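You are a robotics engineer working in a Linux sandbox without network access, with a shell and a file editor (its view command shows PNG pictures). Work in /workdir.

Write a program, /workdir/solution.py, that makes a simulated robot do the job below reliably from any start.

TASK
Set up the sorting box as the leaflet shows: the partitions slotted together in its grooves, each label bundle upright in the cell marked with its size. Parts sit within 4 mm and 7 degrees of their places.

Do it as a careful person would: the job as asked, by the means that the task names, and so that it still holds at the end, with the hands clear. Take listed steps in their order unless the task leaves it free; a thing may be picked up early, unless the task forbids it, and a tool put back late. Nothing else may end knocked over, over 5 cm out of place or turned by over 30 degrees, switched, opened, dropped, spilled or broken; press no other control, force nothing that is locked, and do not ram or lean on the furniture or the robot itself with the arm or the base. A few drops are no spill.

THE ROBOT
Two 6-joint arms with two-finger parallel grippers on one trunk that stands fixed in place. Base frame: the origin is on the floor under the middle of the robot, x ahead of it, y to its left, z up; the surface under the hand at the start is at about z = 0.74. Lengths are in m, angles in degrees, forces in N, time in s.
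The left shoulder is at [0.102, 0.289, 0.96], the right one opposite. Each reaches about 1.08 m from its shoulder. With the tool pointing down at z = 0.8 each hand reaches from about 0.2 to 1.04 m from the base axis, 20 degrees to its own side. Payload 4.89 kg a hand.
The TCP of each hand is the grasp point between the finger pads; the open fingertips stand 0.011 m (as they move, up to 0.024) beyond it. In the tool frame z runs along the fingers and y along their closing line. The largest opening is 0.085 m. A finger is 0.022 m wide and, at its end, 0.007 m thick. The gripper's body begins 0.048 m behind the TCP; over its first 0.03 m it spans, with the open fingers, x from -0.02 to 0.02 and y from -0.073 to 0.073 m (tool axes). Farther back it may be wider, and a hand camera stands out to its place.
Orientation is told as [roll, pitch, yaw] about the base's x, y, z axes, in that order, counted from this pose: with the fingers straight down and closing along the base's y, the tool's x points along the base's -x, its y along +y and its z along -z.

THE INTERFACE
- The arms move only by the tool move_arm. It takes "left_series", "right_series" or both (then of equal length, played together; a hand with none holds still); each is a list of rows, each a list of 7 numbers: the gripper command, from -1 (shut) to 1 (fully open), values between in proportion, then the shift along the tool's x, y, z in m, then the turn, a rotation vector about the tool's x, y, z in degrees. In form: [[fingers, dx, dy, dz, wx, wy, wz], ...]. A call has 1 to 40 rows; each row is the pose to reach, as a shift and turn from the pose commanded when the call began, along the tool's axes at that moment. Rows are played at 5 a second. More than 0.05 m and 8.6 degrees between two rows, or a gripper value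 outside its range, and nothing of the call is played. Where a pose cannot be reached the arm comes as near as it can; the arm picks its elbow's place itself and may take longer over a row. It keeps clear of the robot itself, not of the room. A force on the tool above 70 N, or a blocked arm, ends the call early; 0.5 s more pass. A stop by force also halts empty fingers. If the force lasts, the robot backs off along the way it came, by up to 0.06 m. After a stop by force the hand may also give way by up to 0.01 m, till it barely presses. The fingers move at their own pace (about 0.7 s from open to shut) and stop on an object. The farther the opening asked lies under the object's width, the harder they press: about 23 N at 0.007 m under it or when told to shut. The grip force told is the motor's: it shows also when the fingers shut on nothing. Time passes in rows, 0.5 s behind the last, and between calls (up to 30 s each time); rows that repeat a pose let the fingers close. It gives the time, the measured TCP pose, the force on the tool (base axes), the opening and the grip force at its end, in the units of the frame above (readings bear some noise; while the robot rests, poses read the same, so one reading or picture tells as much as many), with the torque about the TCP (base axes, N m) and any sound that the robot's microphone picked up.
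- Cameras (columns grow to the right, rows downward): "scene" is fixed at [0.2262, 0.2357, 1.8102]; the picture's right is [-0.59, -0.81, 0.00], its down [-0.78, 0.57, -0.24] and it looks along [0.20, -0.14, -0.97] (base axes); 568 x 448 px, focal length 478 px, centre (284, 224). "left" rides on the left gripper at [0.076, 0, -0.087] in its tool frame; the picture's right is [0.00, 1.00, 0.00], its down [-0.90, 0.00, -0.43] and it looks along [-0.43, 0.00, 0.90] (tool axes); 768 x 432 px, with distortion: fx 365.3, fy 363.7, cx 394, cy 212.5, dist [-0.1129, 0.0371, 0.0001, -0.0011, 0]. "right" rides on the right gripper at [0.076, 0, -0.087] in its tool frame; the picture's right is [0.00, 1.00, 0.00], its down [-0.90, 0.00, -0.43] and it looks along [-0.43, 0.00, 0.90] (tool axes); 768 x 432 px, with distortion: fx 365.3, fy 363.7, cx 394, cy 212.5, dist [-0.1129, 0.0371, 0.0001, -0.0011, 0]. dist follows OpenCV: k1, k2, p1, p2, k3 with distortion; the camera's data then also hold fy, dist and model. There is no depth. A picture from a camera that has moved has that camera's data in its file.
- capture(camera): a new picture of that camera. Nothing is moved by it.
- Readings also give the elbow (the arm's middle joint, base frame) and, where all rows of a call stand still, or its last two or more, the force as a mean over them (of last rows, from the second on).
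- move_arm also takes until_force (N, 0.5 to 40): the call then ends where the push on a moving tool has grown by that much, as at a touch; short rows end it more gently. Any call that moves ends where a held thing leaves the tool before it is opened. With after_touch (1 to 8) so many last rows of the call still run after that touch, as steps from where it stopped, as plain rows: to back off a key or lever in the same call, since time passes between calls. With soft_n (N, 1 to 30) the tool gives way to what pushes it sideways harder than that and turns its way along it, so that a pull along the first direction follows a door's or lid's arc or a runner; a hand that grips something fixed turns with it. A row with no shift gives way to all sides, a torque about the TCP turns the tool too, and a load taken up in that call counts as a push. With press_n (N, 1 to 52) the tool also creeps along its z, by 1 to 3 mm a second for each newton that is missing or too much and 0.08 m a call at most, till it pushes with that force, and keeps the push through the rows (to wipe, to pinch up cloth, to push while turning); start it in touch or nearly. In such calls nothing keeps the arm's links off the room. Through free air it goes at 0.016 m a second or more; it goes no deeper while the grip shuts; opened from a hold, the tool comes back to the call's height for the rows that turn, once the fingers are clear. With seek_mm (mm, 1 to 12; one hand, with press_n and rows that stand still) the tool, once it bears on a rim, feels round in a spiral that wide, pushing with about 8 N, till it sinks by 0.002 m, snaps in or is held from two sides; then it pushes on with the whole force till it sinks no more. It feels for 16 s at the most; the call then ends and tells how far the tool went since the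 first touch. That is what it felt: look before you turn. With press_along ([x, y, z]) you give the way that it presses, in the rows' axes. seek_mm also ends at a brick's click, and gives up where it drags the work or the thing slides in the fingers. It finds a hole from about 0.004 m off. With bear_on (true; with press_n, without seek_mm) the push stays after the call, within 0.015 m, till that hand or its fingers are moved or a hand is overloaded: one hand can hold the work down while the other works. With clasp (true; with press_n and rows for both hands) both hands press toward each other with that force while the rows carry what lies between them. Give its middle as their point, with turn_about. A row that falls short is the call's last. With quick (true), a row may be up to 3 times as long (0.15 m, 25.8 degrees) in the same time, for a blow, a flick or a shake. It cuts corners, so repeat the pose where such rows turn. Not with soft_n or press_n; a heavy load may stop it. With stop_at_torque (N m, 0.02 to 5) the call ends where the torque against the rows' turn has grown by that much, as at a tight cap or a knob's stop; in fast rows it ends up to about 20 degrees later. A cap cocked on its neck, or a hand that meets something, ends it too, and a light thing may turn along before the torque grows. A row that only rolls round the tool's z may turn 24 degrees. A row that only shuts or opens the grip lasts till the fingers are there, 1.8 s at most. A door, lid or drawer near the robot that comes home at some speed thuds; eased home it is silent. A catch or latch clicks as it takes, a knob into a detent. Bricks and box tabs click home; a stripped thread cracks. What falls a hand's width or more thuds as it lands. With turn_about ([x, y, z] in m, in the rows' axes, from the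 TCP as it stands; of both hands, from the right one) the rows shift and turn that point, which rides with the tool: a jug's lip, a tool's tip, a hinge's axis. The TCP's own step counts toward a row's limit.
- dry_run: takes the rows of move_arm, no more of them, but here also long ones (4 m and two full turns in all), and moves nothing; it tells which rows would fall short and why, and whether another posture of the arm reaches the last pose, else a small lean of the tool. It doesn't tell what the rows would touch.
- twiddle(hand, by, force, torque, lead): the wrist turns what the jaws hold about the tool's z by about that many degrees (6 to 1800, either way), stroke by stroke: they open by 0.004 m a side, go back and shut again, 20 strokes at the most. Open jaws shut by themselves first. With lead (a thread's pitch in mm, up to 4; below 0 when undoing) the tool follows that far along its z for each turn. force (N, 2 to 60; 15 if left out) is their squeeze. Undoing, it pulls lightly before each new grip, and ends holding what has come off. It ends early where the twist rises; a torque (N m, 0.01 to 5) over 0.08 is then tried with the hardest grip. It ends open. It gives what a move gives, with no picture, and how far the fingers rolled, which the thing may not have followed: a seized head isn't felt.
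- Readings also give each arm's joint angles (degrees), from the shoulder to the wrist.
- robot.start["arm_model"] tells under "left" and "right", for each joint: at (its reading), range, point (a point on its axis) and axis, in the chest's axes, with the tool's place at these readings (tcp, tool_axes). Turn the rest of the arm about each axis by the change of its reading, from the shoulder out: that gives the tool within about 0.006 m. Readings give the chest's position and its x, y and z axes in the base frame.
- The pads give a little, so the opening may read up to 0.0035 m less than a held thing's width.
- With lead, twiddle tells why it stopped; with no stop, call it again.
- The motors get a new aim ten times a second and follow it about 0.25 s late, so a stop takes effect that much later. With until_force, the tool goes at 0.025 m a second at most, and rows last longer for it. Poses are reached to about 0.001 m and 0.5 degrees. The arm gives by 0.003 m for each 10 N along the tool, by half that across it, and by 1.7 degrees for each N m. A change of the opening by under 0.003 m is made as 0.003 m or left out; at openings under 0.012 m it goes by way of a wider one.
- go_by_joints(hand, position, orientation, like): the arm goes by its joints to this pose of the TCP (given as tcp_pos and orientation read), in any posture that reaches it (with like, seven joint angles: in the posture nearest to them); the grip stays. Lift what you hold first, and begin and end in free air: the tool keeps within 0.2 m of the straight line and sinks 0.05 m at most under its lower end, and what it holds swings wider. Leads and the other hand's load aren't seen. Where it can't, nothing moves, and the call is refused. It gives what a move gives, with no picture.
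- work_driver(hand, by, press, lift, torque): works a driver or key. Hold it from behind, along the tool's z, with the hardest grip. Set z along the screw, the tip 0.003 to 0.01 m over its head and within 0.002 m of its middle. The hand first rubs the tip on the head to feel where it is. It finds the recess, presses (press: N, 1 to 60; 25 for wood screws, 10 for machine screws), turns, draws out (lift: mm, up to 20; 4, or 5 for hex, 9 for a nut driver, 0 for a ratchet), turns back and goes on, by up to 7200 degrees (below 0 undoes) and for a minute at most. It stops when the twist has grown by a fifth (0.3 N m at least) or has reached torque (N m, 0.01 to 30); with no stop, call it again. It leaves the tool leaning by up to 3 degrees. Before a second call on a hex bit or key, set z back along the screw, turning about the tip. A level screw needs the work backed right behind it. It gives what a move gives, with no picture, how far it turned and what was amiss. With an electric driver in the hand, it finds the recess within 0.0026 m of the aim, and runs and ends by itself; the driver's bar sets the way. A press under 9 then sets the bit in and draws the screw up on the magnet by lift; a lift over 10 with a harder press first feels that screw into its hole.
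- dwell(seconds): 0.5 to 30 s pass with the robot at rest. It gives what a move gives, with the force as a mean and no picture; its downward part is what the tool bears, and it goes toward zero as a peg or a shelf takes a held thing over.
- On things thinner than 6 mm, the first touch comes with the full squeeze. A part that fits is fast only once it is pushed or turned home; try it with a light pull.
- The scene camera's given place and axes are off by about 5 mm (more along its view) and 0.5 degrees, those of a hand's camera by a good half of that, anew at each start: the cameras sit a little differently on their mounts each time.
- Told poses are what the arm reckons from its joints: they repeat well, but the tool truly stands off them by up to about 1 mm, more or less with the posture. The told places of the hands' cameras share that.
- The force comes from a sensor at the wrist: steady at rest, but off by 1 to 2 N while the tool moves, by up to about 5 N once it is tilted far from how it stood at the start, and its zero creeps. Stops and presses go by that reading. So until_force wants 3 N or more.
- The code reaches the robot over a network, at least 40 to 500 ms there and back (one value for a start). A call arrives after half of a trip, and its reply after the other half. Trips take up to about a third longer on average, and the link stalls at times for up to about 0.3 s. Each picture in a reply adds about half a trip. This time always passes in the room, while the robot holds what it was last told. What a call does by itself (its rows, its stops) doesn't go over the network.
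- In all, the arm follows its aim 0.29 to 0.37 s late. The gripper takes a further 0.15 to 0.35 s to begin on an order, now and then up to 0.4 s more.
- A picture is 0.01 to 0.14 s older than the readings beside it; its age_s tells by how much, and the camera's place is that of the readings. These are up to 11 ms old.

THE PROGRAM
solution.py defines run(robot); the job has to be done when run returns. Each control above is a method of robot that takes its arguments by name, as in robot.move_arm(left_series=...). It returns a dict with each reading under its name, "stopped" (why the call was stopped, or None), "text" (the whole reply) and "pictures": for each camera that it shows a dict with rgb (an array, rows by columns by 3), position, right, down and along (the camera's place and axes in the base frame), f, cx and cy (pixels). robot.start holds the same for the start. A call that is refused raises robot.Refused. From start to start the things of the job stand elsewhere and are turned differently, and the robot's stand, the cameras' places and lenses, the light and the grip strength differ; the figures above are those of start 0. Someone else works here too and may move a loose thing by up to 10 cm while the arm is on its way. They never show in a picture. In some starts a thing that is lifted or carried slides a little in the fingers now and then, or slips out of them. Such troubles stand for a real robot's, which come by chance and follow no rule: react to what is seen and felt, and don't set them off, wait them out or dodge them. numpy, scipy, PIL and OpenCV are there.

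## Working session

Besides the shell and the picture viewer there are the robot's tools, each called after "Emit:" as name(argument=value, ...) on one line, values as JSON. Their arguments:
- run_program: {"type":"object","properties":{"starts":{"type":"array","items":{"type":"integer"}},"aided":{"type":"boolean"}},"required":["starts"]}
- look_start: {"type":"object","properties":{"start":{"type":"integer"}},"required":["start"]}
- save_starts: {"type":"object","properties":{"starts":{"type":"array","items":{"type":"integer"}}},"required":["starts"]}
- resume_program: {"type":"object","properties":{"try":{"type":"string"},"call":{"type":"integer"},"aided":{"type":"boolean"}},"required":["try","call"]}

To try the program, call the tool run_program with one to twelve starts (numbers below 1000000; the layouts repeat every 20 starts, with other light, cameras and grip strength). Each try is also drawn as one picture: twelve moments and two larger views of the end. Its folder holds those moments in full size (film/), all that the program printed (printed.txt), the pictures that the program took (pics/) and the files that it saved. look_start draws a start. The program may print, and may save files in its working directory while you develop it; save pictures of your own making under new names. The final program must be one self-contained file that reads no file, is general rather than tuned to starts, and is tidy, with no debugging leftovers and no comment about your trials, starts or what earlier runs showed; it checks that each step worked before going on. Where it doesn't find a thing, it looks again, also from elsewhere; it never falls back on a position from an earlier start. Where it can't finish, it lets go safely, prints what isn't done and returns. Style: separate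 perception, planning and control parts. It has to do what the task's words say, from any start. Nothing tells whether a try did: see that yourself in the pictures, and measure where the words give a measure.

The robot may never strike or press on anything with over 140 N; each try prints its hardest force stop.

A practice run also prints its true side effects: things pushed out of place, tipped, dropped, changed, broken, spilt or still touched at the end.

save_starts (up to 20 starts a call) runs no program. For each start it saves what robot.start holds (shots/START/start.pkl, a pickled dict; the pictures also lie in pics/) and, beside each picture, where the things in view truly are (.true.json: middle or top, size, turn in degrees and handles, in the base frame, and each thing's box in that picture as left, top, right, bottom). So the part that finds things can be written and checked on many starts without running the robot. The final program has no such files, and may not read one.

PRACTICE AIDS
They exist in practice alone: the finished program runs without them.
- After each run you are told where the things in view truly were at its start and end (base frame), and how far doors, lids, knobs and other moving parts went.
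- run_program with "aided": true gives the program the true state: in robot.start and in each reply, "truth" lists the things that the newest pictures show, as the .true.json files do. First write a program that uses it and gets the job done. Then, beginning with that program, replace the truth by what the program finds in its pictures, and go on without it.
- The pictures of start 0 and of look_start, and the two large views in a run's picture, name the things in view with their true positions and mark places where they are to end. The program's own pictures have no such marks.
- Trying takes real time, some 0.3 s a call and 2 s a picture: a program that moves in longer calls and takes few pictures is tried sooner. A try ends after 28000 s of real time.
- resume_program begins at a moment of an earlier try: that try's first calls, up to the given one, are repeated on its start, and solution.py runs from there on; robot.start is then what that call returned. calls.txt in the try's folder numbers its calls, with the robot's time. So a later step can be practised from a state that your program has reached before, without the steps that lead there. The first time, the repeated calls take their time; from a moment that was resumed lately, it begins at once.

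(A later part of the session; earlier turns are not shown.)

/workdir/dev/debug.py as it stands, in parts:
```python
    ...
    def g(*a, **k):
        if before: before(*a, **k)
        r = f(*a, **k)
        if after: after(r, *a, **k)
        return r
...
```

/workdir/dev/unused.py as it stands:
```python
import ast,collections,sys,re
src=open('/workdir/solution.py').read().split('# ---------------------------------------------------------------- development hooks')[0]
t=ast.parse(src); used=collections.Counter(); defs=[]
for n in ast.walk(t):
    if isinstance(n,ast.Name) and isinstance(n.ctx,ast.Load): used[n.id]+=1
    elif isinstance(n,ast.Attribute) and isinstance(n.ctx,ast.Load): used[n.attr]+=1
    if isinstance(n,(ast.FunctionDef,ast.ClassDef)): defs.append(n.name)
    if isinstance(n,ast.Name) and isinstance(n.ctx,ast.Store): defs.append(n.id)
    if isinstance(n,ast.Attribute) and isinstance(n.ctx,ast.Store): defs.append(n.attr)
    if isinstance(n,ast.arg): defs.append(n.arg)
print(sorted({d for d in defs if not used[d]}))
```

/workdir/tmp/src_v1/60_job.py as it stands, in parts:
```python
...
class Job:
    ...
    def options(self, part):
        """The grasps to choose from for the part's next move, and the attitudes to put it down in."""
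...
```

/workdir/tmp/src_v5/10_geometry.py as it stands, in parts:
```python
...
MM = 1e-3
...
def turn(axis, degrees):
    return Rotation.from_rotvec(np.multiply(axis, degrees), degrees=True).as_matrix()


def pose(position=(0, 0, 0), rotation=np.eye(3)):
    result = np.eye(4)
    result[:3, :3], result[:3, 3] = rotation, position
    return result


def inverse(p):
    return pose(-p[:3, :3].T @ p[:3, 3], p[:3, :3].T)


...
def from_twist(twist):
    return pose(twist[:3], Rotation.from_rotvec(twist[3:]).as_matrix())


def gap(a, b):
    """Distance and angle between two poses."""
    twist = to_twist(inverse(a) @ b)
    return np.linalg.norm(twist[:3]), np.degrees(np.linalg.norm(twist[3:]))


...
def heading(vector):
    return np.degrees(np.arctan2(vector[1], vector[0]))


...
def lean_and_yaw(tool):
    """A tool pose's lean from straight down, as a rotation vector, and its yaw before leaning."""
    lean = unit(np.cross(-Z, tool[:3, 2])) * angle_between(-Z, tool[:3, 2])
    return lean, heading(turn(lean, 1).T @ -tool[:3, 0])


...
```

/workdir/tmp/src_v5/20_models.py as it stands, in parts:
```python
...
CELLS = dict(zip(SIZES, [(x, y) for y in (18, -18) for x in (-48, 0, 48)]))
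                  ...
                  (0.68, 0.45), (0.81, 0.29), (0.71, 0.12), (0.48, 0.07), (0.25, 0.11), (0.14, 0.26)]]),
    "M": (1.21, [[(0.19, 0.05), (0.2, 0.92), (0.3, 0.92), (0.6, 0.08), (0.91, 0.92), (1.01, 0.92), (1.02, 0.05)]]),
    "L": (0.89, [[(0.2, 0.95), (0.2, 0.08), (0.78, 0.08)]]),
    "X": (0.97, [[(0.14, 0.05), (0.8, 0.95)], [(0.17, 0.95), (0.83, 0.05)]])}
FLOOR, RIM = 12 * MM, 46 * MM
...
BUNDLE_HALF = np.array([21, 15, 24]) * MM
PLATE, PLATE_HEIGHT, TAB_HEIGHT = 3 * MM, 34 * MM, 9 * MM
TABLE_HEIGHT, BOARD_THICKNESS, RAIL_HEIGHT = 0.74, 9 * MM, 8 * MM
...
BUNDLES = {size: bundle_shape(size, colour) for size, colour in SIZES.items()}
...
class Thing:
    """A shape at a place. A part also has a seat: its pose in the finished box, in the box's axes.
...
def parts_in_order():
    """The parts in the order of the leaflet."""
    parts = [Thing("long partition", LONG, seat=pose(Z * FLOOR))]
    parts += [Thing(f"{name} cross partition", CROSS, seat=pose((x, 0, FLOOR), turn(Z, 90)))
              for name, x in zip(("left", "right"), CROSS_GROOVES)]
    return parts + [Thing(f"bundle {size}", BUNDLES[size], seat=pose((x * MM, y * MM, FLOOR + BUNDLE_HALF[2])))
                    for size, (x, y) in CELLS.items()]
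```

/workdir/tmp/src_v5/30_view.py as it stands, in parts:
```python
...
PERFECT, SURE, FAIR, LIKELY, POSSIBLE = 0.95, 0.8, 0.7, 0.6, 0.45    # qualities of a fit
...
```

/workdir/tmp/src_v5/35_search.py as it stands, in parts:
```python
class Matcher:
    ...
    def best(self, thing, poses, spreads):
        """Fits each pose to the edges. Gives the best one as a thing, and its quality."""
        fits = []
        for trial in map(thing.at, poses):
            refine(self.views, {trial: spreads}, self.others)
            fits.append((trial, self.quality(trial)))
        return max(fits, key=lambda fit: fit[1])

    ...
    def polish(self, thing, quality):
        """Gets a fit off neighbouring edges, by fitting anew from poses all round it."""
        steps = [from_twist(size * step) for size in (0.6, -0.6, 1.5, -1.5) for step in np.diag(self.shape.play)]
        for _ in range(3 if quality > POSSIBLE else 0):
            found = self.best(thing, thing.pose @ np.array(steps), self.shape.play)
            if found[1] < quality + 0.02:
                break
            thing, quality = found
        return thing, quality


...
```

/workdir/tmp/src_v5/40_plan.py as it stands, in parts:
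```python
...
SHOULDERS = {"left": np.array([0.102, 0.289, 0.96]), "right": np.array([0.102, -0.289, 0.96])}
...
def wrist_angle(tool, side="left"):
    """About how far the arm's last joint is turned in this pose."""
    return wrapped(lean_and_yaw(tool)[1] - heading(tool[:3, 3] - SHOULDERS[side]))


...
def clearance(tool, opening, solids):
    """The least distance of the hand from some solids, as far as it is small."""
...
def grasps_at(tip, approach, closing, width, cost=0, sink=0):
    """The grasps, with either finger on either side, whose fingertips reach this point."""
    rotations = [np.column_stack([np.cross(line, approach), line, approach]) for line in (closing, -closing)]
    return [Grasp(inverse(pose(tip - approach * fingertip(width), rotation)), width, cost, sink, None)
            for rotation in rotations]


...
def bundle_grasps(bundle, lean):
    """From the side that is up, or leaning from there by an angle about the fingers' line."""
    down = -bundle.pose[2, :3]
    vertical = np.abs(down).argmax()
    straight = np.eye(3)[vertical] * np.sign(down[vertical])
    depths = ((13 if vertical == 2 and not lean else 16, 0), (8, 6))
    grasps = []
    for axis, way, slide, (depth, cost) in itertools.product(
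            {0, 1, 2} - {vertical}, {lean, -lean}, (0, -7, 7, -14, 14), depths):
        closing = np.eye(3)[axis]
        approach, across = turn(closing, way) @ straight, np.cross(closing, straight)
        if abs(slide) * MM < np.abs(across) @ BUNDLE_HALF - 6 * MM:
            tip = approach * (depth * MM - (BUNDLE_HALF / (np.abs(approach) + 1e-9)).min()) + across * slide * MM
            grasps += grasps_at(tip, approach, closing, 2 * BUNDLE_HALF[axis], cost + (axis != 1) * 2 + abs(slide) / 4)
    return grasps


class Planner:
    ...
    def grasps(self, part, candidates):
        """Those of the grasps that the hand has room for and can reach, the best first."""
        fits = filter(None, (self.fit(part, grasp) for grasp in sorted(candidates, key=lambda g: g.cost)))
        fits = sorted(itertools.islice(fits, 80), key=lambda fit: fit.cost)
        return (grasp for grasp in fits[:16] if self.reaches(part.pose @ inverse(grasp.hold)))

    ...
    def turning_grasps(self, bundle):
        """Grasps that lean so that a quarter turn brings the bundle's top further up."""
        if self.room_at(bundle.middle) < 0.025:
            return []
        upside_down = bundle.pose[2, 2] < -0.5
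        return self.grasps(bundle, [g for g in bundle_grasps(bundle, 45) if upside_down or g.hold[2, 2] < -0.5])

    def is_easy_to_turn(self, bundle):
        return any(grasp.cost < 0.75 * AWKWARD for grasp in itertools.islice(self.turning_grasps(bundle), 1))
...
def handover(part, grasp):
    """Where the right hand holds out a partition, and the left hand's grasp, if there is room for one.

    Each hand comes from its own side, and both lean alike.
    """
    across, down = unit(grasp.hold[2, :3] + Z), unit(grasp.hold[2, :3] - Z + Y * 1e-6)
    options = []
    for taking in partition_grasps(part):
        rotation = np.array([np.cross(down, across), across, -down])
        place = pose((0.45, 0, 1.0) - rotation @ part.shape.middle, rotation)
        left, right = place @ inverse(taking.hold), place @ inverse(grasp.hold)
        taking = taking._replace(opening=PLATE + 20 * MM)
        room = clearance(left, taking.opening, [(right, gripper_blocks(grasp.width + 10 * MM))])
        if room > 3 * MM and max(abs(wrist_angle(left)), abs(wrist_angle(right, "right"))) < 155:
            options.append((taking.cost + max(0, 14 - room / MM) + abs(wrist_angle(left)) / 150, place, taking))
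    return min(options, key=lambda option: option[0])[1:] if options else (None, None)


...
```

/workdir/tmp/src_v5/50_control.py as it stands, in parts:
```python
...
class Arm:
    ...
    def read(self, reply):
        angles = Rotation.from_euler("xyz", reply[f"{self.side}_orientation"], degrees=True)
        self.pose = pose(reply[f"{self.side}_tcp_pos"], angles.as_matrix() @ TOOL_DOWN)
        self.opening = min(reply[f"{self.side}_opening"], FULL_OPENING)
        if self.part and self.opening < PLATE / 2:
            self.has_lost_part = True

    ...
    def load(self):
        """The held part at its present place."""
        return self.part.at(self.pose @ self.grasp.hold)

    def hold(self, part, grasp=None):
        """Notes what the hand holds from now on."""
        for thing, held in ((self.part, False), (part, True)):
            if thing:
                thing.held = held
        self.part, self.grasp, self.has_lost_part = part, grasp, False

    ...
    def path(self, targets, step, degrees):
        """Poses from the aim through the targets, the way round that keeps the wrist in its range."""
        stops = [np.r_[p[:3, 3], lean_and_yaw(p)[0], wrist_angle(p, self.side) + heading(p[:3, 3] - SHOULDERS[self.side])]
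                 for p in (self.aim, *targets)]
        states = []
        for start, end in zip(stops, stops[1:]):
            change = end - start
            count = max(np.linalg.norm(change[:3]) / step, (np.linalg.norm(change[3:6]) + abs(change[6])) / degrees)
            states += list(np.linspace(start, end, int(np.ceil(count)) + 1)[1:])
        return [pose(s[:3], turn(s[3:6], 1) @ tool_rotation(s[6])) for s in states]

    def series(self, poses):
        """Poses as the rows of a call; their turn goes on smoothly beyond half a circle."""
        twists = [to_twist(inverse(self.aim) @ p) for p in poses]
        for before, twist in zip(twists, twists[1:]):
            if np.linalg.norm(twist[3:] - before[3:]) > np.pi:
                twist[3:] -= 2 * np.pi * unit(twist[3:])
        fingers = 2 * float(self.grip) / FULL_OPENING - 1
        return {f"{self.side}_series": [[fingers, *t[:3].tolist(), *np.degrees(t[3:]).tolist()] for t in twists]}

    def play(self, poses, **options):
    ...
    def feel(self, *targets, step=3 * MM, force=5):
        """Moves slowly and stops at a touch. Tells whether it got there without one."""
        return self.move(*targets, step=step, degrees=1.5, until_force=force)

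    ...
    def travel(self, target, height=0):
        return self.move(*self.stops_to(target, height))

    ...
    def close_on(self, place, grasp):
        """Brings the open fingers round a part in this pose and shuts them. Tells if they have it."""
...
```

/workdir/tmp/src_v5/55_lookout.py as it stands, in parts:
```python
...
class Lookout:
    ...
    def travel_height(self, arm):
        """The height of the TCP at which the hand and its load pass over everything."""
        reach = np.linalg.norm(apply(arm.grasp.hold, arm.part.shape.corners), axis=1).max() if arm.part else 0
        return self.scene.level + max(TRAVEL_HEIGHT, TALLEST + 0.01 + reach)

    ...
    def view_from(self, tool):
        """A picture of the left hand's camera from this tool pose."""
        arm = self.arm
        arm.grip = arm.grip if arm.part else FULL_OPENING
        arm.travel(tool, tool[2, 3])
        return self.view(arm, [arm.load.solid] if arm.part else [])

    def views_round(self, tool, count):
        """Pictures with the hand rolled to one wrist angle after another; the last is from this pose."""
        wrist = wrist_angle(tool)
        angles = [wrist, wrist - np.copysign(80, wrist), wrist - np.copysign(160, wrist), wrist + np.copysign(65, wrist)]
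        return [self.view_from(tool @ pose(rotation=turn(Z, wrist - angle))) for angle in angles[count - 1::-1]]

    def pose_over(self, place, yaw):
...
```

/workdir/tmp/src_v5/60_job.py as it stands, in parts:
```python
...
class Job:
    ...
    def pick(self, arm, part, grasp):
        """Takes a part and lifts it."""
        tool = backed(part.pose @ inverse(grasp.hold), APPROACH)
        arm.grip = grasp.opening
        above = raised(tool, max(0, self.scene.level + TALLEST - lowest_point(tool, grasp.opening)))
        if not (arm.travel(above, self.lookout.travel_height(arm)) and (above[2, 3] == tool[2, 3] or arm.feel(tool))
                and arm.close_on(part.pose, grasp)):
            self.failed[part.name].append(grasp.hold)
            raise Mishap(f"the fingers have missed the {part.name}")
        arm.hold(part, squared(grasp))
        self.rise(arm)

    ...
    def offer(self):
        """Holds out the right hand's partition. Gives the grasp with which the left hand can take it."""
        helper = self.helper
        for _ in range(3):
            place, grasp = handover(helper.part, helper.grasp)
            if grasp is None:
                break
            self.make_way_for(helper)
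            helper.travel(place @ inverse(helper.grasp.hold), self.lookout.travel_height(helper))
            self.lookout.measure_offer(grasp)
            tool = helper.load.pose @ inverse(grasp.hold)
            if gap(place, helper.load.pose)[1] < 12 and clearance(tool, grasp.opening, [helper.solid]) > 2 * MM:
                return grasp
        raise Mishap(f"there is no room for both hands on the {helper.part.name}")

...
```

```bash
cd /workdir; python - <<'E'
import re
def sub(path, old, new):
    s=open(path).read(); assert s.count(old)==1,(path,old,s.count(old)); open(path,'w').write(s.replace(old,new))
m='src/20_models.py'
sub(m,'''    "M": (1.21, [[(0.19, 0.05), (0.2, 0.92), (0.3, 0.92), (0.6, 0.08), (0.91, 0.92), (1.01, 0.92), (1.02, 0.05)]]),
''','''    "M": (1.21, [[(0.19, 0.05), (0.2, 0.92), (0.3, 0.92), (0.6, 0.08), (0.91, 0.92), (1.01, 0.92),
                  (1.02, 0.05)]]),
''')
sub(m,'PLATE, PLATE_HEIGHT, TAB_HEIGHT = 3 * MM, 34 * MM, 9 * MM','PLATE, PLATE_HEIGHT = 3 * MM, 34 * MM')
sub(m,'''    return parts + [Thing(f"bundle {size}", BUNDLES[size], seat=pose((x * MM, y * MM, FLOOR + BUNDLE_HALF[2])))
                    for size, (x, y) in CELLS.items()]
''','''    parts += [Thing(f"bundle {size}", BUNDLES[size], seat=pose((x * MM, y * MM, FLOOR + BUNDLE_HALF[2])))
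              for size, (x, y) in CELLS.items()]
    return parts
''')
sub('src/35_search.py','''        steps = [from_twist(size * step) for size in (0.6, -0.6, 1.5, -1.5) for step in np.diag(self.shape.play)]
        for _ in range(3 if quality > POSSIBLE else 0):
            found = self.best(thing, thing.pose @ np.array(steps), self.shape.play)
''','''        play = self.shape.play
        steps = [from_twist(size * step) for size in (0.6, -0.6, 1.5, -1.5) for step in np.diag(play)]
        for _ in range(3 if quality > POSSIBLE else 0):
            found = self.best(thing, thing.pose @ np.array(steps), play)
''')
p='src/40_plan.py'
sub(p,'''            tip = approach * (depth * MM - (BUNDLE_HALF / (np.abs(approach) + 1e-9)).min()) + across * slide * MM
            grasps += grasps_at(tip, approach, closing, 2 * BUNDLE_HALF[axis], cost + (axis != 1) * 2 + abs(slide) / 4)
''','''            surface = (BUNDLE_HALF / (np.abs(approach) + 1e-9)).min()
            tip = approach * (depth * MM - surface) + across * slide * MM
            cost += 2 * (axis != 1) + abs(slide) / 4
            grasps += grasps_at(tip, approach, closing, 2 * BUNDLE_HALF[axis], cost)
''')
sub(p,'''        upside_down = bundle.pose[2, 2] < -0.5
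        return self.grasps(bundle, [g for g in bundle_grasps(bundle, 45) if upside_down or g.hold[2, 2] < -0.5])
''','''        upside_down = bundle.pose[2, 2] < -0.5
        leaning = [grasp for grasp in bundle_grasps(bundle, 45) if upside_down or grasp.hold[2, 2] < -0.5]
        return self.grasps(bundle, leaning)
''')
sub(p,'''            options.append((taking.cost + max(0, 14 - room / MM) + abs(wrist_angle(left)) / 150, place, taking))
''','''            cost = taking.cost + max(0, 14 - room / MM) + abs(wrist_angle(left)) / 150
            options.append((cost, place, taking))
''')
c='src/50_control.py'
sub(c,'''        stops = [np.r_[p[:3, 3], lean_and_yaw(p)[0], wrist_angle(p, self.side) + heading(p[:3, 3] - SHOULDERS[self.side])]
                 for p in (self.aim, *targets)]
        states = []
        for start, end in zip(stops, stops[1:]):
            change = end - start
            count = max(np.linalg.norm(change[:3]) / step, (np.linalg.norm(change[3:6]) + abs(change[6])) / degrees)
''','''        def state(tool):
            yaw = heading(tool[:3, 3] - SHOULDERS[self.side]) + wrist_angle(tool, self.side)
            return np.r_[tool[:3, 3], lean_and_yaw(tool)[0], yaw]

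        states = []
        for start, end in itertools.pairwise(map(state, (self.aim, *targets))):
            shift, lean, yaw = map(np.linalg.norm, np.split(end - start, (3, 6)))
            count = max(shift / step, (lean + yaw) / degrees)
''')
sub(c,'''        for before, twist in zip(twists, twists[1:]):''','''        for before, twist in itertools.pairwise(twists):''')
sub(c,'''        return {f"{self.side}_series": [[fingers, *t[:3].tolist(), *np.degrees(t[3:]).tolist()] for t in twists]}
''','''        rows = [[fingers, *twist[:3].tolist(), *np.degrees(twist[3:]).tolist()] for twist in twists]
        return {f"{self.side}_series": rows}
''')
l='src/55_lookout.py'
sub(l,'''        wrist = wrist_angle(tool)
        angles = [wrist, wrist - np.copysign(80, wrist), wrist - np.copysign(160, wrist), wrist + np.copysign(65, wrist)]
        return [self.view_from(tool @ pose(rotation=turn(Z, wrist - angle))) for angle in angles[count - 1::-1]]
''','''        rolls = np.copysign(1, wrist_angle(tool)) * np.array([0, 80, 160, -65])
        return [self.view_from(tool @ pose(rotation=turn(Z, roll))) for roll in rolls[count - 1::-1]]
''')
j='src/60_job.py'
sub(j,'''        if not (arm.travel(above, self.lookout.travel_height(arm)) and (above[2, 3] == tool[2, 3] or arm.feel(tool))
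                and arm.close_on(part.pose, grasp)):
''','''        arrived = arm.travel(above, self.lookout.travel_height(arm))
        if arrived and above[2, 3] > tool[2, 3]:
            arrived = arm.feel(tool)
        if not (arrived and arm.close_on(part.pose, grasp)):
''')
sub(j,'''            tool = helper.load.pose @ inverse(grasp.hold)
            if gap(place, helper.load.pose)[1] < 12 and clearance(tool, grasp.opening, [helper.solid]) > 2 * MM:
''','''            room = clearance(helper.load.pose @ inverse(grasp.hold), grasp.opening, [helper.solid])
            if gap(place, helper.load.pose)[1] < 12 and room > 2 * MM:
''')
E
dev/build.sh; awk 'length>110 {print FILENAME":"FNR": "length}' src/*.py; python dev/unused.py; python -V
```

```text
['_', '__init__', 'run']
Python 3.13.15
```

Emit:
run_program(starts=[69,71,75,76,79,60,62,65,66,67,63,74])

```text
start 69: the program ran to its end; ended at 762 s after 333 calls; force stops 0; side effects: none; picture: runs/019_start69/film.png
truly, at the start (base frame, m): long partition middle [0.505, 0.168, 0.766], turned -90.0 degrees; cross partition middle [0.43, 0.168, 0.77], turned -90.0 degrees; cross partition middle [0.355, 0.168, 0.77], turned -90.0 degrees; label bundle middle [0.336, -0.164, 0.773], turned -10.0 degrees; label bundle middle [0.269, -0.036, 0.769], turned 14.0 degrees; label bundle middle [0.51, -0.018, 0.773], turned 95.0 degrees; label bundle middle [0.276, -0.1, 0.771], turned 144.0 degrees; label bundle middle [0.551, 0.056, 0.773], turned 95.0 degrees; label bundle middle [0.414, -0.186, 0.773], turned 148.0 degrees; red t-shirt middle [0.585, -0.378, 0.767], its own corners (two of the hem, then the upper outer ends) [[0.674, -0.358, 0.746], [0.604, -0.299, 0.759],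 [0.53, -0.29, 0.755], [0.62, -0.479, 0.745]], the middle of its top edge [0.478, -0.345, 0.758], 24% lying open; shirt tray middle [0.47, -0.385, 0.76], turned -90.0 degrees; yellow t-shirt middle [0.36, -0.377, 0.766], its own corners (two of the hem, then the upper outer ends) [[0.416, -0.332, 0.76], [0.413, -0.364, 0.745], [0.357, -0.349, 0.745], [0.414, -0.481, 0.745]], the middle of its top edge [0.326, -0.393, 0.748], 23% lying open; folded teal t-shirt middle [0.435, 0.386, 0.77], turned -89.0 degrees; folded teal t-shirt middle [0.441, 0.391, 0.75], turned -91.0 degrees; sorting box leaflet middle [0.708, 0.063, 0.873], turned -95.0 degrees; sorting box middle [0.43, 0.005, 0.772], turned -90.0 degrees
truly, at the end (base frame, m): long partition middle [0.428, 0.006, 0.778], turned -90.0 degrees; cross partition middle [0.428, 0.03, 0.782], turned 0.0 degrees; cross partition middle [0.428, -0.018, 0.782], turned 0.0 degrees; label bundle middle [0.447, 0.054, 0.785], turned -90.0 degrees; label bundle middle [0.446, 0.006, 0.785], turned -90.0 degrees; label bundle middle [0.446, -0.042, 0.785], turned -91.0 degrees; label bundle middle [0.41, 0.055, 0.785], turned -90.0 degrees; label bundle middle [0.41, 0.007, 0.785], turned -90.0 degrees; label bundle middle [0.41, -0.042, 0.785], turned -90.0 degrees
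All parts are in their places.
calls 333 pics 101 cpu 70

start 71: the program ran to its end; ended at 698 s after 342 calls; force stops 0; side effects: none; picture: runs/019_start71/film.png
truly, at the start (base frame, m): long partition middle [0.605, 0.118, 0.766], turned -90.0 degrees; cross partition middle [0.53, 0.118, 0.77], turned -90.0 degrees; cross partition middle [0.455, 0.118, 0.77], turned -90.0 degrees; label bundle middle [0.658, -0.038, 0.773], turned 127.0 degrees; label bundle middle [0.485, -0.266, 0.773], turned -173.0 degrees; label bundle middle [0.368, -0.08, 0.77], turned 25.0 degrees; label bundle middle [0.398, -0.218, 0.773], turned 117.0 degrees; label bundle middle [0.438, -0.011, 0.773], turned 52.0 degrees; label bundle middle [0.63, -0.24, 0.773], turned -145.0 degrees; yellow t-shirt middle [0.46, -0.427, 0.766], its own corners (two of the hem, then the upper outer ends) [[0.516, -0.382, 0.76], [0.514, -0.414, 0.745], [0.457, -0.399, 0.745], [0.514, -0.531, 0.745]], the middle of its top edge [0.426, -0.443, 0.748], 23% lying open; shirt tray middle [0.57, -0.435, 0.76], turned -90.0 degrees; red t-shirt middle [0.686, -0.427, 0.767], its own corners (two of the hem, then the upper outer ends) [[0.775, -0.408, 0.746], [0.704, -0.349, 0.759], [0.63, -0.34, 0.755], [0.721, -0.529, 0.745]], the middle of its top edge [0.578, -0.395, 0.758], 24% lying open; sorting box middle [0.53, -0.045, 0.772], turned -90.0 degrees; sorting board middle [0.525, -0.04, 0.749], turned -90.0 degrees; folded teal t-shirt middle [0.535, 0.336, 0.77], turned -89.0 degrees; sorting box leaflet middle [0.845, -0.051, 0.873], turned -92.0 degrees
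truly, at the end (base frame, m): long partition middle [0.528, -0.045, 0.778], turned -91.0 degrees; cross partition middle [0.529, -0.021, 0.782], turned -1.0 degrees; cross partition middle [0.528, -0.069, 0.782], turned -1.0 degrees; label bundle middle [0.546, 0.004, 0.785], turned -90.0 degrees; label bundle middle [0.546, -0.045, 0.785], turned -90.0 degrees; label bundle middle [0.545, -0.093, 0.785], turned -91.0 degrees; label bundle middle [0.51, 0.004, 0.785], turned -91.0 degrees; label bundle middle [0.509, -0.045, 0.785], turned -91.0 degrees; label bundle middle [0.51, -0.091, 0.785], turned -90.0 degrees
Trying again: the fingers have missed the bundle M.
All parts are in their places.
calls 342 pics 101 cpu 67

start 75: the program ran to its end; ended at 722 s after 312 calls; force stops 0; side effects: none; picture: runs/019_start75/film.png
truly, at the start (base frame, m): long partition middle [0.505, 0.168, 0.766], turned -90.0 degrees; cross partition middle [0.43, 0.168, 0.77], turned -90.0 degrees; cross partition middle [0.355, 0.168, 0.77], turned -90.0 degrees; label bundle middle [0.554, 0.151, 0.773], turned -117.0 degrees; label bundle middle [0.554, -0.199, 0.773], turned -72.0 degrees; label bundle middle [0.308, -0.006, 0.773], turned -87.0 degrees; label bundle middle [0.392, 0.126, 0.773], turned -178.0 degrees; label bundle middle [0.52, -0.001, 0.773], turned -115.0 degrees; label bundle middle [0.537, -0.064, 0.773], turned 95.0 degrees; sorting box leaflet middle [0.747, -0.012, 0.873], turned -77.0 degrees; sorting box middle [0.43, 0.005, 0.772], turned -90.0 degrees; sorting board middle [0.425, 0.01, 0.749], turned -90.0 degrees; folded teal t-shirt middle [0.435, 0.386, 0.77], turned -89.0 degrees; red t-shirt middle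 [0.585, -0.378, 0.767], its own corners (two of the hem, then the upper outer ends) [[0.674, -0.358, 0.746], [0.604, -0.299, 0.759], [0.53, -0.29, 0.755], [0.62, -0.479, 0.745]], the middle of its top edge [0.478, -0.345, 0.758], 24% lying open; folded teal t-shirt middle [0.441, 0.391, 0.75], turned -91.0 degrees; shirt tray middle [0.47, -0.385, 0.76], turned -90.0 degrees
truly, at the end (base frame, m): long partition middle [0.429, 0.005, 0.778], turned -89.0 degrees; cross partition middle [0.429, -0.018, 0.782], turned 0.0 degrees; cross partition middle [0.429, 0.03, 0.782], turned 0.0 degrees; label bundle middle [0.447, 0.053, 0.785], turned -90.0 degrees; label bundle middle [0.447, 0.005, 0.785], turned -90.0 degrees; label bundle middle [0.448, -0.044, 0.785], turned -90.0 degrees; label bundle middle [0.411, 0.054, 0.785], turned -90.0 degrees; label bundle middle [0.411, 0.005, 0.785], turned -91.0 degrees; label bundle middle [0.411, -0.043, 0.785], turned -91.0 degrees
All parts are in their places.
calls 312 pics 95 cpu 58

start 76: the program ran to its end; ended at 651 s after 310 calls; force stops 0; side effects: none; picture: runs/019_start76/film.png
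truly, at the start (base frame, m): long partition middle [0.555, 0.218, 0.766], turned -90.0 degrees; cross partition middle [0.48, 0.218, 0.77], turned -90.0 degrees; cross partition middle [0.405, 0.218, 0.77], turned -90.0 degrees; label bundle middle [0.57, 0.061, 0.773], turned 29.0 degrees; label bundle middle [0.368, 0.14, 0.773], turned -114.0 degrees; label bundle middle [0.582, -0.096, 0.773], turned -41.0 degrees; label bundle middle [0.322, -0.176, 0.77], turned 180.0 degrees; label bundle middle [0.443, -0.138, 0.773], turned -83.0 degrees; label bundle middle [0.59, -0.007, 0.773], turned 7.0 degrees; folded teal t-shirt middle [0.485, 0.436, 0.77], turned -89.0 degrees; sorting box leaflet middle [0.756, 0.077, 0.873], turned -92.0 degrees; folded teal t-shirt middle [0.491, 0.441, 0.75], turned -91.0 degrees; red t-shirt middle [0.635, -0.328, 0.767], its own corners (two of the hem, then the upper outer ends) [[0.724, -0.308, 0.746], [0.654, -0.249, 0.759], [0.58, -0.24, 0.755], [0.67, -0.429, 0.745]], the middle of its top edge [0.528, -0.295, 0.758], 24% lying open; yellow t-shirt middle [0.41, -0.327, 0.766], its own corners (two of the hem, then the upper outer ends) [[0.466, -0.282, 0.76], [0.463, -0.314, 0.745], [0.407, -0.299, 0.745], [0.464, -0.431, 0.745]], the middle of its top edge [0.376, -0.343, 0.748], 23% lying open; shirt tray middle [0.52, -0.335, 0.76], turned -90.0 degrees; sorting box middle [0.48, 0.055, 0.772], turned -90.0 degrees
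truly, at the end (base frame, m): long partition middle [0.479, 0.055, 0.778], turned -90.0 degrees; cross partition middle [0.478, 0.032, 0.782], turned 0.0 degrees; cross partition middle [0.478, 0.08, 0.782], turned 0.0 degrees; label bundle middle [0.497, 0.103, 0.785], turned -91.0 degrees; label bundle middle [0.496, 0.055, 0.785], turned -91.0 degrees; label bundle middle [0.496, 0.008, 0.785], turned -91.0 degrees; label bundle middle [0.46, 0.102, 0.785], turned -91.0 degrees; label bundle middle [0.46, 0.056, 0.785], turned -90.0 degrees; label bundle middle [0.46, 0.008, 0.785], turned -90.0 degrees
All parts are in their places.
calls 310 pics 93 cpu 57

start 79: the program ran to its end; ended at 833 s after 400 calls; force stops 0; side effects: none; picture: runs/019_start79/film.png
truly, at the start (base frame, m): long partition middle [0.555, 0.118, 0.766], turned -90.0 degrees; cross partition middle [0.48, 0.118, 0.77], turned -90.0 degrees; cross partition middle [0.405, 0.118, 0.77], turned -90.0 degrees; label bundle middle [0.602, -0.215, 0.773], turned 176.0 degrees; label bundle middle [0.559, -0.267, 0.773], turned -178.0 degrees; label bundle middle [0.608, 0.023, 0.773], turned 173.0 degrees; label bundle middle [0.575, -0.121, 0.773], turned 98.0 degrees; label bundle middle [0.382, -0.151, 0.773], turned -108.0 degrees; label bundle middle [0.348, -0.078, 0.773], turned -133.0 degrees; red t-shirt middle [0.635, -0.428, 0.767], its own corners (two of the hem, then the upper outer ends) [[0.724, -0.408, 0.746], [0.654, -0.349, 0.759], [0.58, -0.34, 0.755], [0.67, -0.529, 0.745]], the middle of its top edge [0.528, -0.395, 0.758], 24% lying open; shirt tray middle [0.52, -0.435, 0.76], turned -90.0 degrees; yellow t-shirt middle [0.41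, -0.427, 0.766], its own corners (two of the hem, then the upper outer ends) [[0.466, -0.382, 0.76], [0.463, -0.414, 0.745], [0.407, -0.399, 0.745], [0.464, -0.531, 0.745]], the middle of its top edge [0.376, -0.443, 0.748], 23% lying open; sorting box middle [0.48, -0.045, 0.772], turned -90.0 degrees; sorting board middle [0.475, -0.04, 0.749], turned -90.0 degrees; sorting box leaflet middle [0.765, -0.059, 0.873], turned -91.0 degrees; folded teal t-shirt middle [0.485, 0.336, 0.77], turned -89.0 degrees
truly, at the end (base frame, m): long partition middle [0.478, -0.044, 0.778], turned -90.0 degrees; cross partition middle [0.478, -0.068, 0.782], turned 0.0 degrees; cross partition middle [0.477, -0.02, 0.782], turned 0.0 degrees; label bundle middle [0.495, 0.004, 0.785], turned -90.0 degrees; label bundle middle [0.495, -0.044, 0.785], turned -90.0 degrees; label bundle middle [0.495, -0.092, 0.785], turned -90.0 degrees; label bundle middle [0.459, 0.004, 0.785], turned -88.0 degrees; label bundle middle [0.459, -0.044, 0.785], turned -88.0 degrees; label bundle middle [0.459, -0.092, 0.785], turned -89.0 degrees
Trying again: the left cross partition has slipped out of the fingers.
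Trying again: the right arm was stopped on its way.
All parts are in their places.
calls 400 pics 117 cpu 88

start 60: the program ran to its end; ended at 948 s after 408 calls; force stops 0; side effects: none; picture: runs/019_start60/film.png
truly, at the start (base frame, m): long partition middle [0.505, 0.218, 0.766], turned -90.0 degrees; cross partition middle [0.43, 0.218, 0.77], turned -90.0 degrees; cross partition middle [0.355, 0.218, 0.77], turned -90.0 degrees; label bundle middle [0.554, 0.111, 0.773], turned -98.0 degrees; label bundle middle [0.53, 0.01, 0.773], turned -154.0 degrees; label bundle middle [0.534, -0.173, 0.773], turned -54.0 degrees; label bundle middle [0.322, 0.141, 0.773], turned 175.0 degrees; label bundle middle [0.273, -0.003, 0.77], turned -35.0 degrees; label bundle middle [0.319, -0.153, 0.773], turned 45.0 degrees; folded teal t-shirt middle [0.435, 0.436, 0.77], turned -89.0 degrees; folded teal t-shirt middle [0.441, 0.441, 0.75], turned -91.0 degrees; red t-shirt middle [0.585, -0.328, 0.767], its own corners (two of the hem, then the upper outer ends) [[0.674, -0.308, 0.746], [0.604, -0.249, 0.759], [0.53, -0.24, 0.755], [0.62, -0.429, 0.745]], the middle of its top edge [0.478, -0.295, 0.758], 24% lying open; sorting box leaflet middle [0.733, 0.048, 0.873], turned -100.0 degrees; sorting box middle [0.43, 0.055, 0.772], turned -90.0 degrees; shirt tray middle [0.47, -0.335, 0.76], turned -90.0 degrees; yellow t-shirt middle [0.36, -0.327, 0.766], its own corners (two of the hem, then the upper outer ends) [[0.416, -0.282, 0.76], [0.413, -0.314, 0.745], [0.357, -0.299, 0.745], [0.414, -0.431, 0.745]], the middle of its top edge [0.326, -0.343, 0.748], 23% lying open
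truly, at the end (base frame, m): long partition middle [0.43, 0.055, 0.778], turned -89.0 degrees; cross partition middle [0.43, 0.08, 0.782], turned 1.0 degrees; cross partition middle [0.431, 0.032, 0.782], turned -179.0 degrees; label bundle middle [0.447, 0.103, 0.785], turned -88.0 degrees; label bundle middle [0.447, 0.056, 0.785], turned -88.0 degrees; label bundle middle [0.449, 0.009, 0.785], turned -88.0 degrees; label bundle middle [0.41, 0.104, 0.785], turned -89.0 degrees; label bundle middle [0.412, 0.055, 0.785], turned -89.0 degrees; label bundle middle [0.413, 0.008, 0.785], turned -88.0 degrees
Trying again: the right cross partition has slipped out of the fingers.
Trying again: the fingers have missed the right cross partition.
Trying again: the bundle M has slipped out of the fingers.
All parts are in their places.
calls 408 pics 115 cpu 94

start 62: the program ran to its end; ended at 1073 s after 431 calls; force stops 0; side effects: none; picture: runs/019_start62/film.png
truly, at the start (base frame, m): long partition middle [0.605, 0.168, 0.766], turned -90.0 degrees; cross partition middle [0.53, 0.168, 0.77], turned -90.0 degrees; cross partition middle [0.455, 0.168, 0.77], turned -90.0 degrees; label bundle middle [0.702, -0.167, 0.755], turned 106.0 degrees; label bundle middle [0.534, -0.138, 0.773], turned 148.0 degrees; label bundle middle [0.626, -0.053, 0.773], turned 123.0 degrees; label bundle middle [0.39, 0.092, 0.773], turned -171.0 degrees; label bundle middle [0.648, 0.102, 0.773], turned -60.0 degrees; label bundle middle [0.346, -0.233, 0.755], turned -56.0 degrees; red t-shirt middle [0.685, -0.378, 0.767], its own corners (two of the hem, then the upper outer ends) [[0.774, -0.358, 0.746], [0.704, -0.299, 0.759], [0.63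, -0.29, 0.755], [0.72, -0.479, 0.745]], the middle of its top edge [0.578, -0.345, 0.758], 24% lying open; shirt tray middle [0.57, -0.385, 0.76], turned -90.0 degrees; sorting box middle [0.53, 0.005, 0.772], turned -90.0 degrees; folded teal t-shirt middle [0.535, 0.386, 0.77], turned -89.0 degrees; yellow t-shirt middle [0.46, -0.377, 0.766], its own corners (two of the hem, then the upper outer ends) [[0.516, -0.332, 0.76], [0.513, -0.364, 0.745], [0.457, -0.349, 0.745], [0.514, -0.481, 0.745]], the middle of its top edge [0.426, -0.393, 0.748], 23% lying open; sorting board middle [0.525, 0.01, 0.749], turned -90.0 degrees; folded teal t-shirt middle [0.541, 0.391, 0.75], turned -91.0 degrees
truly, at the end (base frame, m): long partition middle [0.527, 0.005, 0.778], turned -90.0 degrees; cross partition middle [0.527, 0.029, 0.782], turned 0.0 degrees; cross partition middle [0.527, -0.019, 0.782], turned 0.0 degrees; label bundle middle [0.544, 0.053, 0.785], turned -90.0 degrees; label bundle middle [0.544, 0.005, 0.785], turned -90.0 degrees; label bundle middle [0.544, -0.043, 0.785], turned -90.0 degrees; label bundle middle [0.508, 0.054, 0.785], turned -89.0 degrees; label bundle middle [0.509, 0.005, 0.785], turned -91.0 degrees; label bundle middle [0.508, -0.043, 0.785], turned -92.0 degrees
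Trying again: the fingers have missed the bundle M.
All parts are in their places.
calls 431 pics 111 cpu 73

start 65: the program ran to its end; ended at 789 s after 381 calls; force stops 0; side effects: none; picture: runs/019_start65/film.png
truly, at the start (base frame, m): long partition middle [0.555, 0.268, 0.766], turned -90.0 degrees; cross partition middle [0.48, 0.268, 0.77], turned -90.0 degrees; cross partition middle [0.405, 0.268, 0.77], turned -90.0 degrees; label bundle middle [0.36, 0.041, 0.773], turned 46.0 degrees; label bundle middle [0.598, 0.056, 0.773], turned -151.0 degrees; label bundle middle [0.589, -0.081, 0.773], turned 139.0 degrees; label bundle middle [0.365, 0.254, 0.773], turned 72.0 degrees; label bundle middle [0.433, -0.028, 0.773], turned -171.0 degrees; label bundle middle [0.358, -0.037, 0.773], turned 31.0 degrees; folded teal t-shirt middle [0.485, 0.486, 0.77], turned -89.0 degrees; folded teal t-shirt middle [0.491, 0.491, 0.75], turned -91.0 degrees; sorting box middle [0.48, 0.105, 0.772], turned -90.0 degrees; sorting board middle [0.475, 0.11, 0.749], turned -90.0 degrees; sorting box leaflet middle [0.793, 0.11, 0.873], turned -80.0 degrees; red t-shirt middle [0.635, -0.278, 0.767], its own corners (two of the hem, then the upper outer ends) [[0.724, -0.258, 0.746], [0.654, -0.199, 0.759], [0.58, -0.19, 0.755], [0.67, -0.379, 0.745]], the middle of its top edge [0.528, -0.245, 0.758], 24% lying open; shirt tray middle [0.52, -0.285, 0.76], turned -90.0 degrees
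truly, at the end (base frame, m): long partition middle [0.479, 0.106, 0.778], turned -90.0 degrees; cross partition middle [0.479, 0.13, 0.782], turned 0.0 degrees; cross partition middle [0.479, 0.081, 0.782], turned 0.0 degrees; label bundle middle [0.497, 0.153, 0.785], turned -90.0 degrees; label bundle middle [0.498, 0.105, 0.785], turned -90.0 degrees; label bundle middle [0.496, 0.058, 0.785], turned -90.0 degrees; label bundle middle [0.461, 0.154, 0.785], turned -91.0 degrees; label bundle middle [0.46, 0.105, 0.785], turned -90.0 degrees; label bundle middle [0.46, 0.057, 0.785], turned -92.0 degrees
All parts are in their places.
calls 381 pics 113 cpu 83

start 66: the program ran to its end; ended at 711 s after 315 calls; force stops 0; side effects: none; picture: runs/019_start66/film.png
truly, at the start (base frame, m): long partition middle [0.555, 0.168, 0.766], turned -90.0 degrees; cross partition middle [0.48, 0.168, 0.77], turned -90.0 degrees; cross partition middle [0.405, 0.168, 0.77], turned -90.0 degrees; label bundle middle [0.321, -0.032, 0.77], turned -48.0 degrees; label bundle middle [0.349, -0.16, 0.773], turned 116.0 degrees; label bundle middle [0.595, -0.018, 0.773], turned 98.0 degrees; label bundle middle [0.465, -0.104, 0.773], turned -175.0 degrees; label bundle middle [0.597, 0.118, 0.773], turned 174.0 degrees; label bundle middle [0.569, -0.175, 0.773], turned -1.0 degrees; folded teal t-shirt middle [0.485, 0.386, 0.77], turned -89.0 degrees; red t-shirt middle [0.636, -0.377, 0.767], its own corners (two of the hem, then the upper outer ends) [[0.725, -0.358, 0.746], [0.654, -0.299, 0.759], [0.58, -0.29, 0.755], [0.671, -0.479, 0.745]], the middle of its top edge [0.528, -0.345, 0.758], 24% lying open; folded teal t-shirt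 middle [0.491, 0.392, 0.75], turned -91.0 degrees; sorting box leaflet middle [0.788, -0.016, 0.873], turned -83.0 degrees; shirt tray middle [0.52, -0.385, 0.76], turned -90.0 degrees; yellow t-shirt middle [0.41, -0.377, 0.766], its own corners (two of the hem, then the upper outer ends) [[0.466, -0.332, 0.76], [0.464, -0.364, 0.745], [0.407, -0.349, 0.745], [0.464, -0.481, 0.745]], the middle of its top edge [0.376, -0.393, 0.748], 23% lying open; sorting box middle [0.48, 0.005, 0.772], turned -90.0 degrees
truly, at the end (base frame, m): long partition middle [0.478, 0.006, 0.778], turned -90.0 degrees; cross partition middle [0.478, -0.018, 0.782], turned 1.0 degrees; cross partition middle [0.478, 0.03, 0.782], turned 0.0 degrees; label bundle middle [0.495, 0.054, 0.785], turned -90.0 degrees; label bundle middle [0.496, 0.005, 0.785], turned -90.0 degrees; label bundle middle [0.496, -0.042, 0.785], turned -90.0 degrees; label bundle middle [0.46, 0.054, 0.785], turned -90.0 degrees; label bundle middle [0.46, 0.006, 0.785], turned -90.0 degrees; label bundle middle [0.46, -0.043, 0.785], turned -90.0 degrees
All parts are in their places.
calls 315 pics 93 cpu 55

start 67: the program ran to its end; ended at 918 s after 436 calls; force stops 0; side effects: none; picture: runs/019_start67/film.png
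truly, at the start (base frame, m): long partition middle [0.555, 0.218, 0.766], turned -90.0 degrees; cross partition middle [0.48, 0.218, 0.77], turned -90.0 degrees; cross partition middle [0.405, 0.218, 0.77], turned -90.0 degrees; label bundle middle [0.345, -0.043, 0.773], turned -91.0 degrees; label bundle middle [0.572, -0.096, 0.773], turned 111.0 degrees; label bundle middle [0.4, -0.075, 0.773], turned 53.0 degrees; label bundle middle [0.353, 0.179, 0.773], turned -61.0 degrees; label bundle middle [0.366, 0.095, 0.773], turned -133.0 degrees; label bundle middle [0.556, 0.063, 0.773], turned 101.0 degrees; folded teal t-shirt middle [0.485, 0.436, 0.77], turned -89.0 degrees; folded teal t-shirt middle [0.491, 0.441, 0.75], turned -91.0 degrees; sorting box leaflet middle [0.76, 0.036, 0.873], turned -98.0 degrees; sorting box middle [0.48, 0.055, 0.772], turned -90.0 degrees; sorting board middle [0.475, 0.06, 0.749], turned -90.0 degrees; red t-shirt middle [0.635, -0.328, 0.767], its own corners (two of the hem, then the upper outer ends) [[0.724, -0.308, 0.746], [0.654, -0.249, 0.759], [0.58, -0.24, 0.755], [0.67, -0.429, 0.745]], the middle of its top edge [0.528, -0.295, 0.758], 24% lying open; overlock cone middle [0.635, 0.86, 0.795], turned -90.0 degrees
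truly, at the end (base frame, m): long partition middle [0.481, 0.055, 0.778], turned -90.0 degrees; cross partition middle [0.48, 0.032, 0.782], turned -1.0 degrees; cross partition middle [0.48, 0.079, 0.782], turned -1.0 degrees; label bundle middle [0.499, 0.103, 0.785], turned -91.0 degrees; label bundle middle [0.499, 0.055, 0.785], turned -91.0 degrees; label bundle middle [0.499, 0.006, 0.785], turned -91.0 degrees; label bundle middle [0.463, 0.104, 0.785], turned -91.0 degrees; label bundle middle [0.462, 0.056, 0.785], turned -90.0 degrees; label bundle middle [0.462, 0.007, 0.785], turned -91.0 degrees
Trying again: the left cross partition has slipped out of the fingers.
Trying again: the fingers have missed the bundle L.
All parts are in their places.
calls 436 pics 121 cpu 96

start 63: the program ran to its end; ended at 956 s after 443 calls; force stops 0; side effects: none; picture: runs/019_start63/film.png
truly, at the start (base frame, m): long partition middle [0.505, 0.068, 0.766], turned -90.0 degrees; cross partition middle [0.43, 0.068, 0.77], turned -90.0 degrees; cross partition middle [0.355, 0.068, 0.77], turned -90.0 degrees; label bundle middle [0.515, -0.047, 0.773], turned 48.0 degrees; label bundle middle [0.247, -0.139, 0.755], turned -126.0 degrees; label bundle middle [0.435, -0.225, 0.773], turned -92.0 degrees; label bundle middle [0.539, -0.179, 0.773], turned 115.0 degrees; label bundle middle [0.458, -0.329, 0.773], turned -176.0 degrees; label bundle middle [0.286, -0.031, 0.773], turned 97.0 degrees; red t-shirt middle [0.585, -0.478, 0.767], its own corners (two of the hem, then the upper outer ends) [[0.674, -0.458, 0.746], [0.604, -0.399, 0.759], [0.53, -0.39, 0.755], [0.62, -0.579, 0.745]], the middle of its top edge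 [0.478, -0.445, 0.758], 24% lying open; shirt tray middle [0.47, -0.485, 0.76], turned -90.0 degrees; sorting box leaflet middle [0.742, -0.111, 0.873], turned -96.0 degrees; yellow t-shirt middle [0.36, -0.477, 0.766], its own corners (two of the hem, then the upper outer ends) [[0.416, -0.432, 0.76], [0.413, -0.464, 0.745], [0.357, -0.449, 0.745], [0.414, -0.581, 0.745]], the middle of its top edge [0.326, -0.493, 0.748], 23% lying open; folded teal t-shirt middle [0.435, 0.286, 0.77], turned -89.0 degrees; sorting box middle [0.43, -0.095, 0.772], turned -90.0 degrees; folded teal t-shirt middle [0.441, 0.291, 0.75], turned -91.0 degrees
truly, at the end (base frame, m): long partition middle [0.429, -0.095, 0.778], turned -89.0 degrees; cross partition middle [0.429, -0.07, 0.782], turned 1.0 degrees; cross partition middle [0.43, -0.119, 0.782], turned -179.0 degrees; label bundle middle [0.447, -0.047, 0.785], turned -89.0 degrees; label bundle middle [0.447, -0.094, 0.785], turned -89.0 degrees; label bundle middle [0.448, -0.143, 0.785], turned -89.0 degrees; label bundle middle [0.41, -0.046, 0.785], turned -89.0 degrees; label bundle middle [0.411, -0.095, 0.785], turned -89.0 degrees; label bundle middle [0.412, -0.143, 0.785], turned -89.0 degrees
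Trying again: the right cross partition has slipped out of the fingers.
Trying again: the bundle M has slipped out of the fingers.
Trying again: the bundle XL has slipped out of the fingers.
All parts are in their places.
calls 443 pics 123 cpu 99

start 74: the program ran to its end; ended at 634 s after 313 calls; force stops 0; side effects: none; picture: runs/019_start74/film.png
truly, at the start (base frame, m): long partition middle [0.555, 0.168, 0.766], turned -90.0 degrees; cross partition middle [0.48, 0.168, 0.77], turned -90.0 degrees; cross partition middle [0.405, 0.168, 0.77], turned -90.0 degrees; label bundle middle [0.597, -0.137, 0.773], turned 108.0 degrees; label bundle middle [0.414, -0.225, 0.773], turned 122.0 degrees; label bundle middle [0.386, -0.146, 0.773], turned -166.0 degrees; label bundle middle [0.37, 0.031, 0.773], turned -121.0 degrees; label bundle middle [0.515, -0.167, 0.773], turned 116.0 degrees; label bundle middle [0.354, 0.158, 0.773], turned -131.0 degrees; red t-shirt middle [0.636, -0.377, 0.767], its own corners (two of the hem, then the upper outer ends) [[0.725, -0.358, 0.746], [0.654, -0.299, 0.759], [0.58, -0.29, 0.755], [0.671, -0.479, 0.745]], the middle of its top edge [0.528, -0.345, 0.758], 24% lying open; folded teal t-shirt middle [0.485, 0.386, 0.77], turned -89.0 degrees; sorting box leaflet middle [0.765, -0.033, 0.873], turned -92.0 degrees; folded teal t-shirt middle [0.491, 0.392, 0.75], turned -91.0 degrees; shirt tray middle [0.52, -0.385, 0.76], turned -90.0 degrees; yellow t-shirt middle [0.41, -0.377, 0.766], its own corners (two of the hem, then the upper outer ends) [[0.466, -0.332, 0.76], [0.464, -0.364, 0.745], [0.407, -0.349, 0.745], [0.464, -0.481, 0.745]], the middle of its top edge [0.376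, -0.393, 0.748], 23% lying open; label feeder middle [0.626, -0.635, 0.777], turned -90.0 degrees
truly, at the end (base frame, m): long partition middle [0.48, 0.005, 0.778], turned -90.0 degrees; cross partition middle [0.48, -0.019, 0.782], turned 0.0 degrees; cross partition middle [0.48, 0.029, 0.782], turned 0.0 degrees; label bundle middle [0.498, 0.053, 0.785], turned -90.0 degrees; label bundle middle [0.498, 0.005, 0.785], turned -90.0 degrees; label bundle middle [0.498, -0.043, 0.785], turned -90.0 degrees; label bundle middle [0.462, 0.052, 0.785], turned -91.0 degrees; label bundle middle [0.462, 0.005, 0.785], turned -90.0 degrees; label bundle middle [0.462, -0.043, 0.785], turned -88.0 degrees
All parts are in their places.
calls 313 pics 93 cpu 57
```

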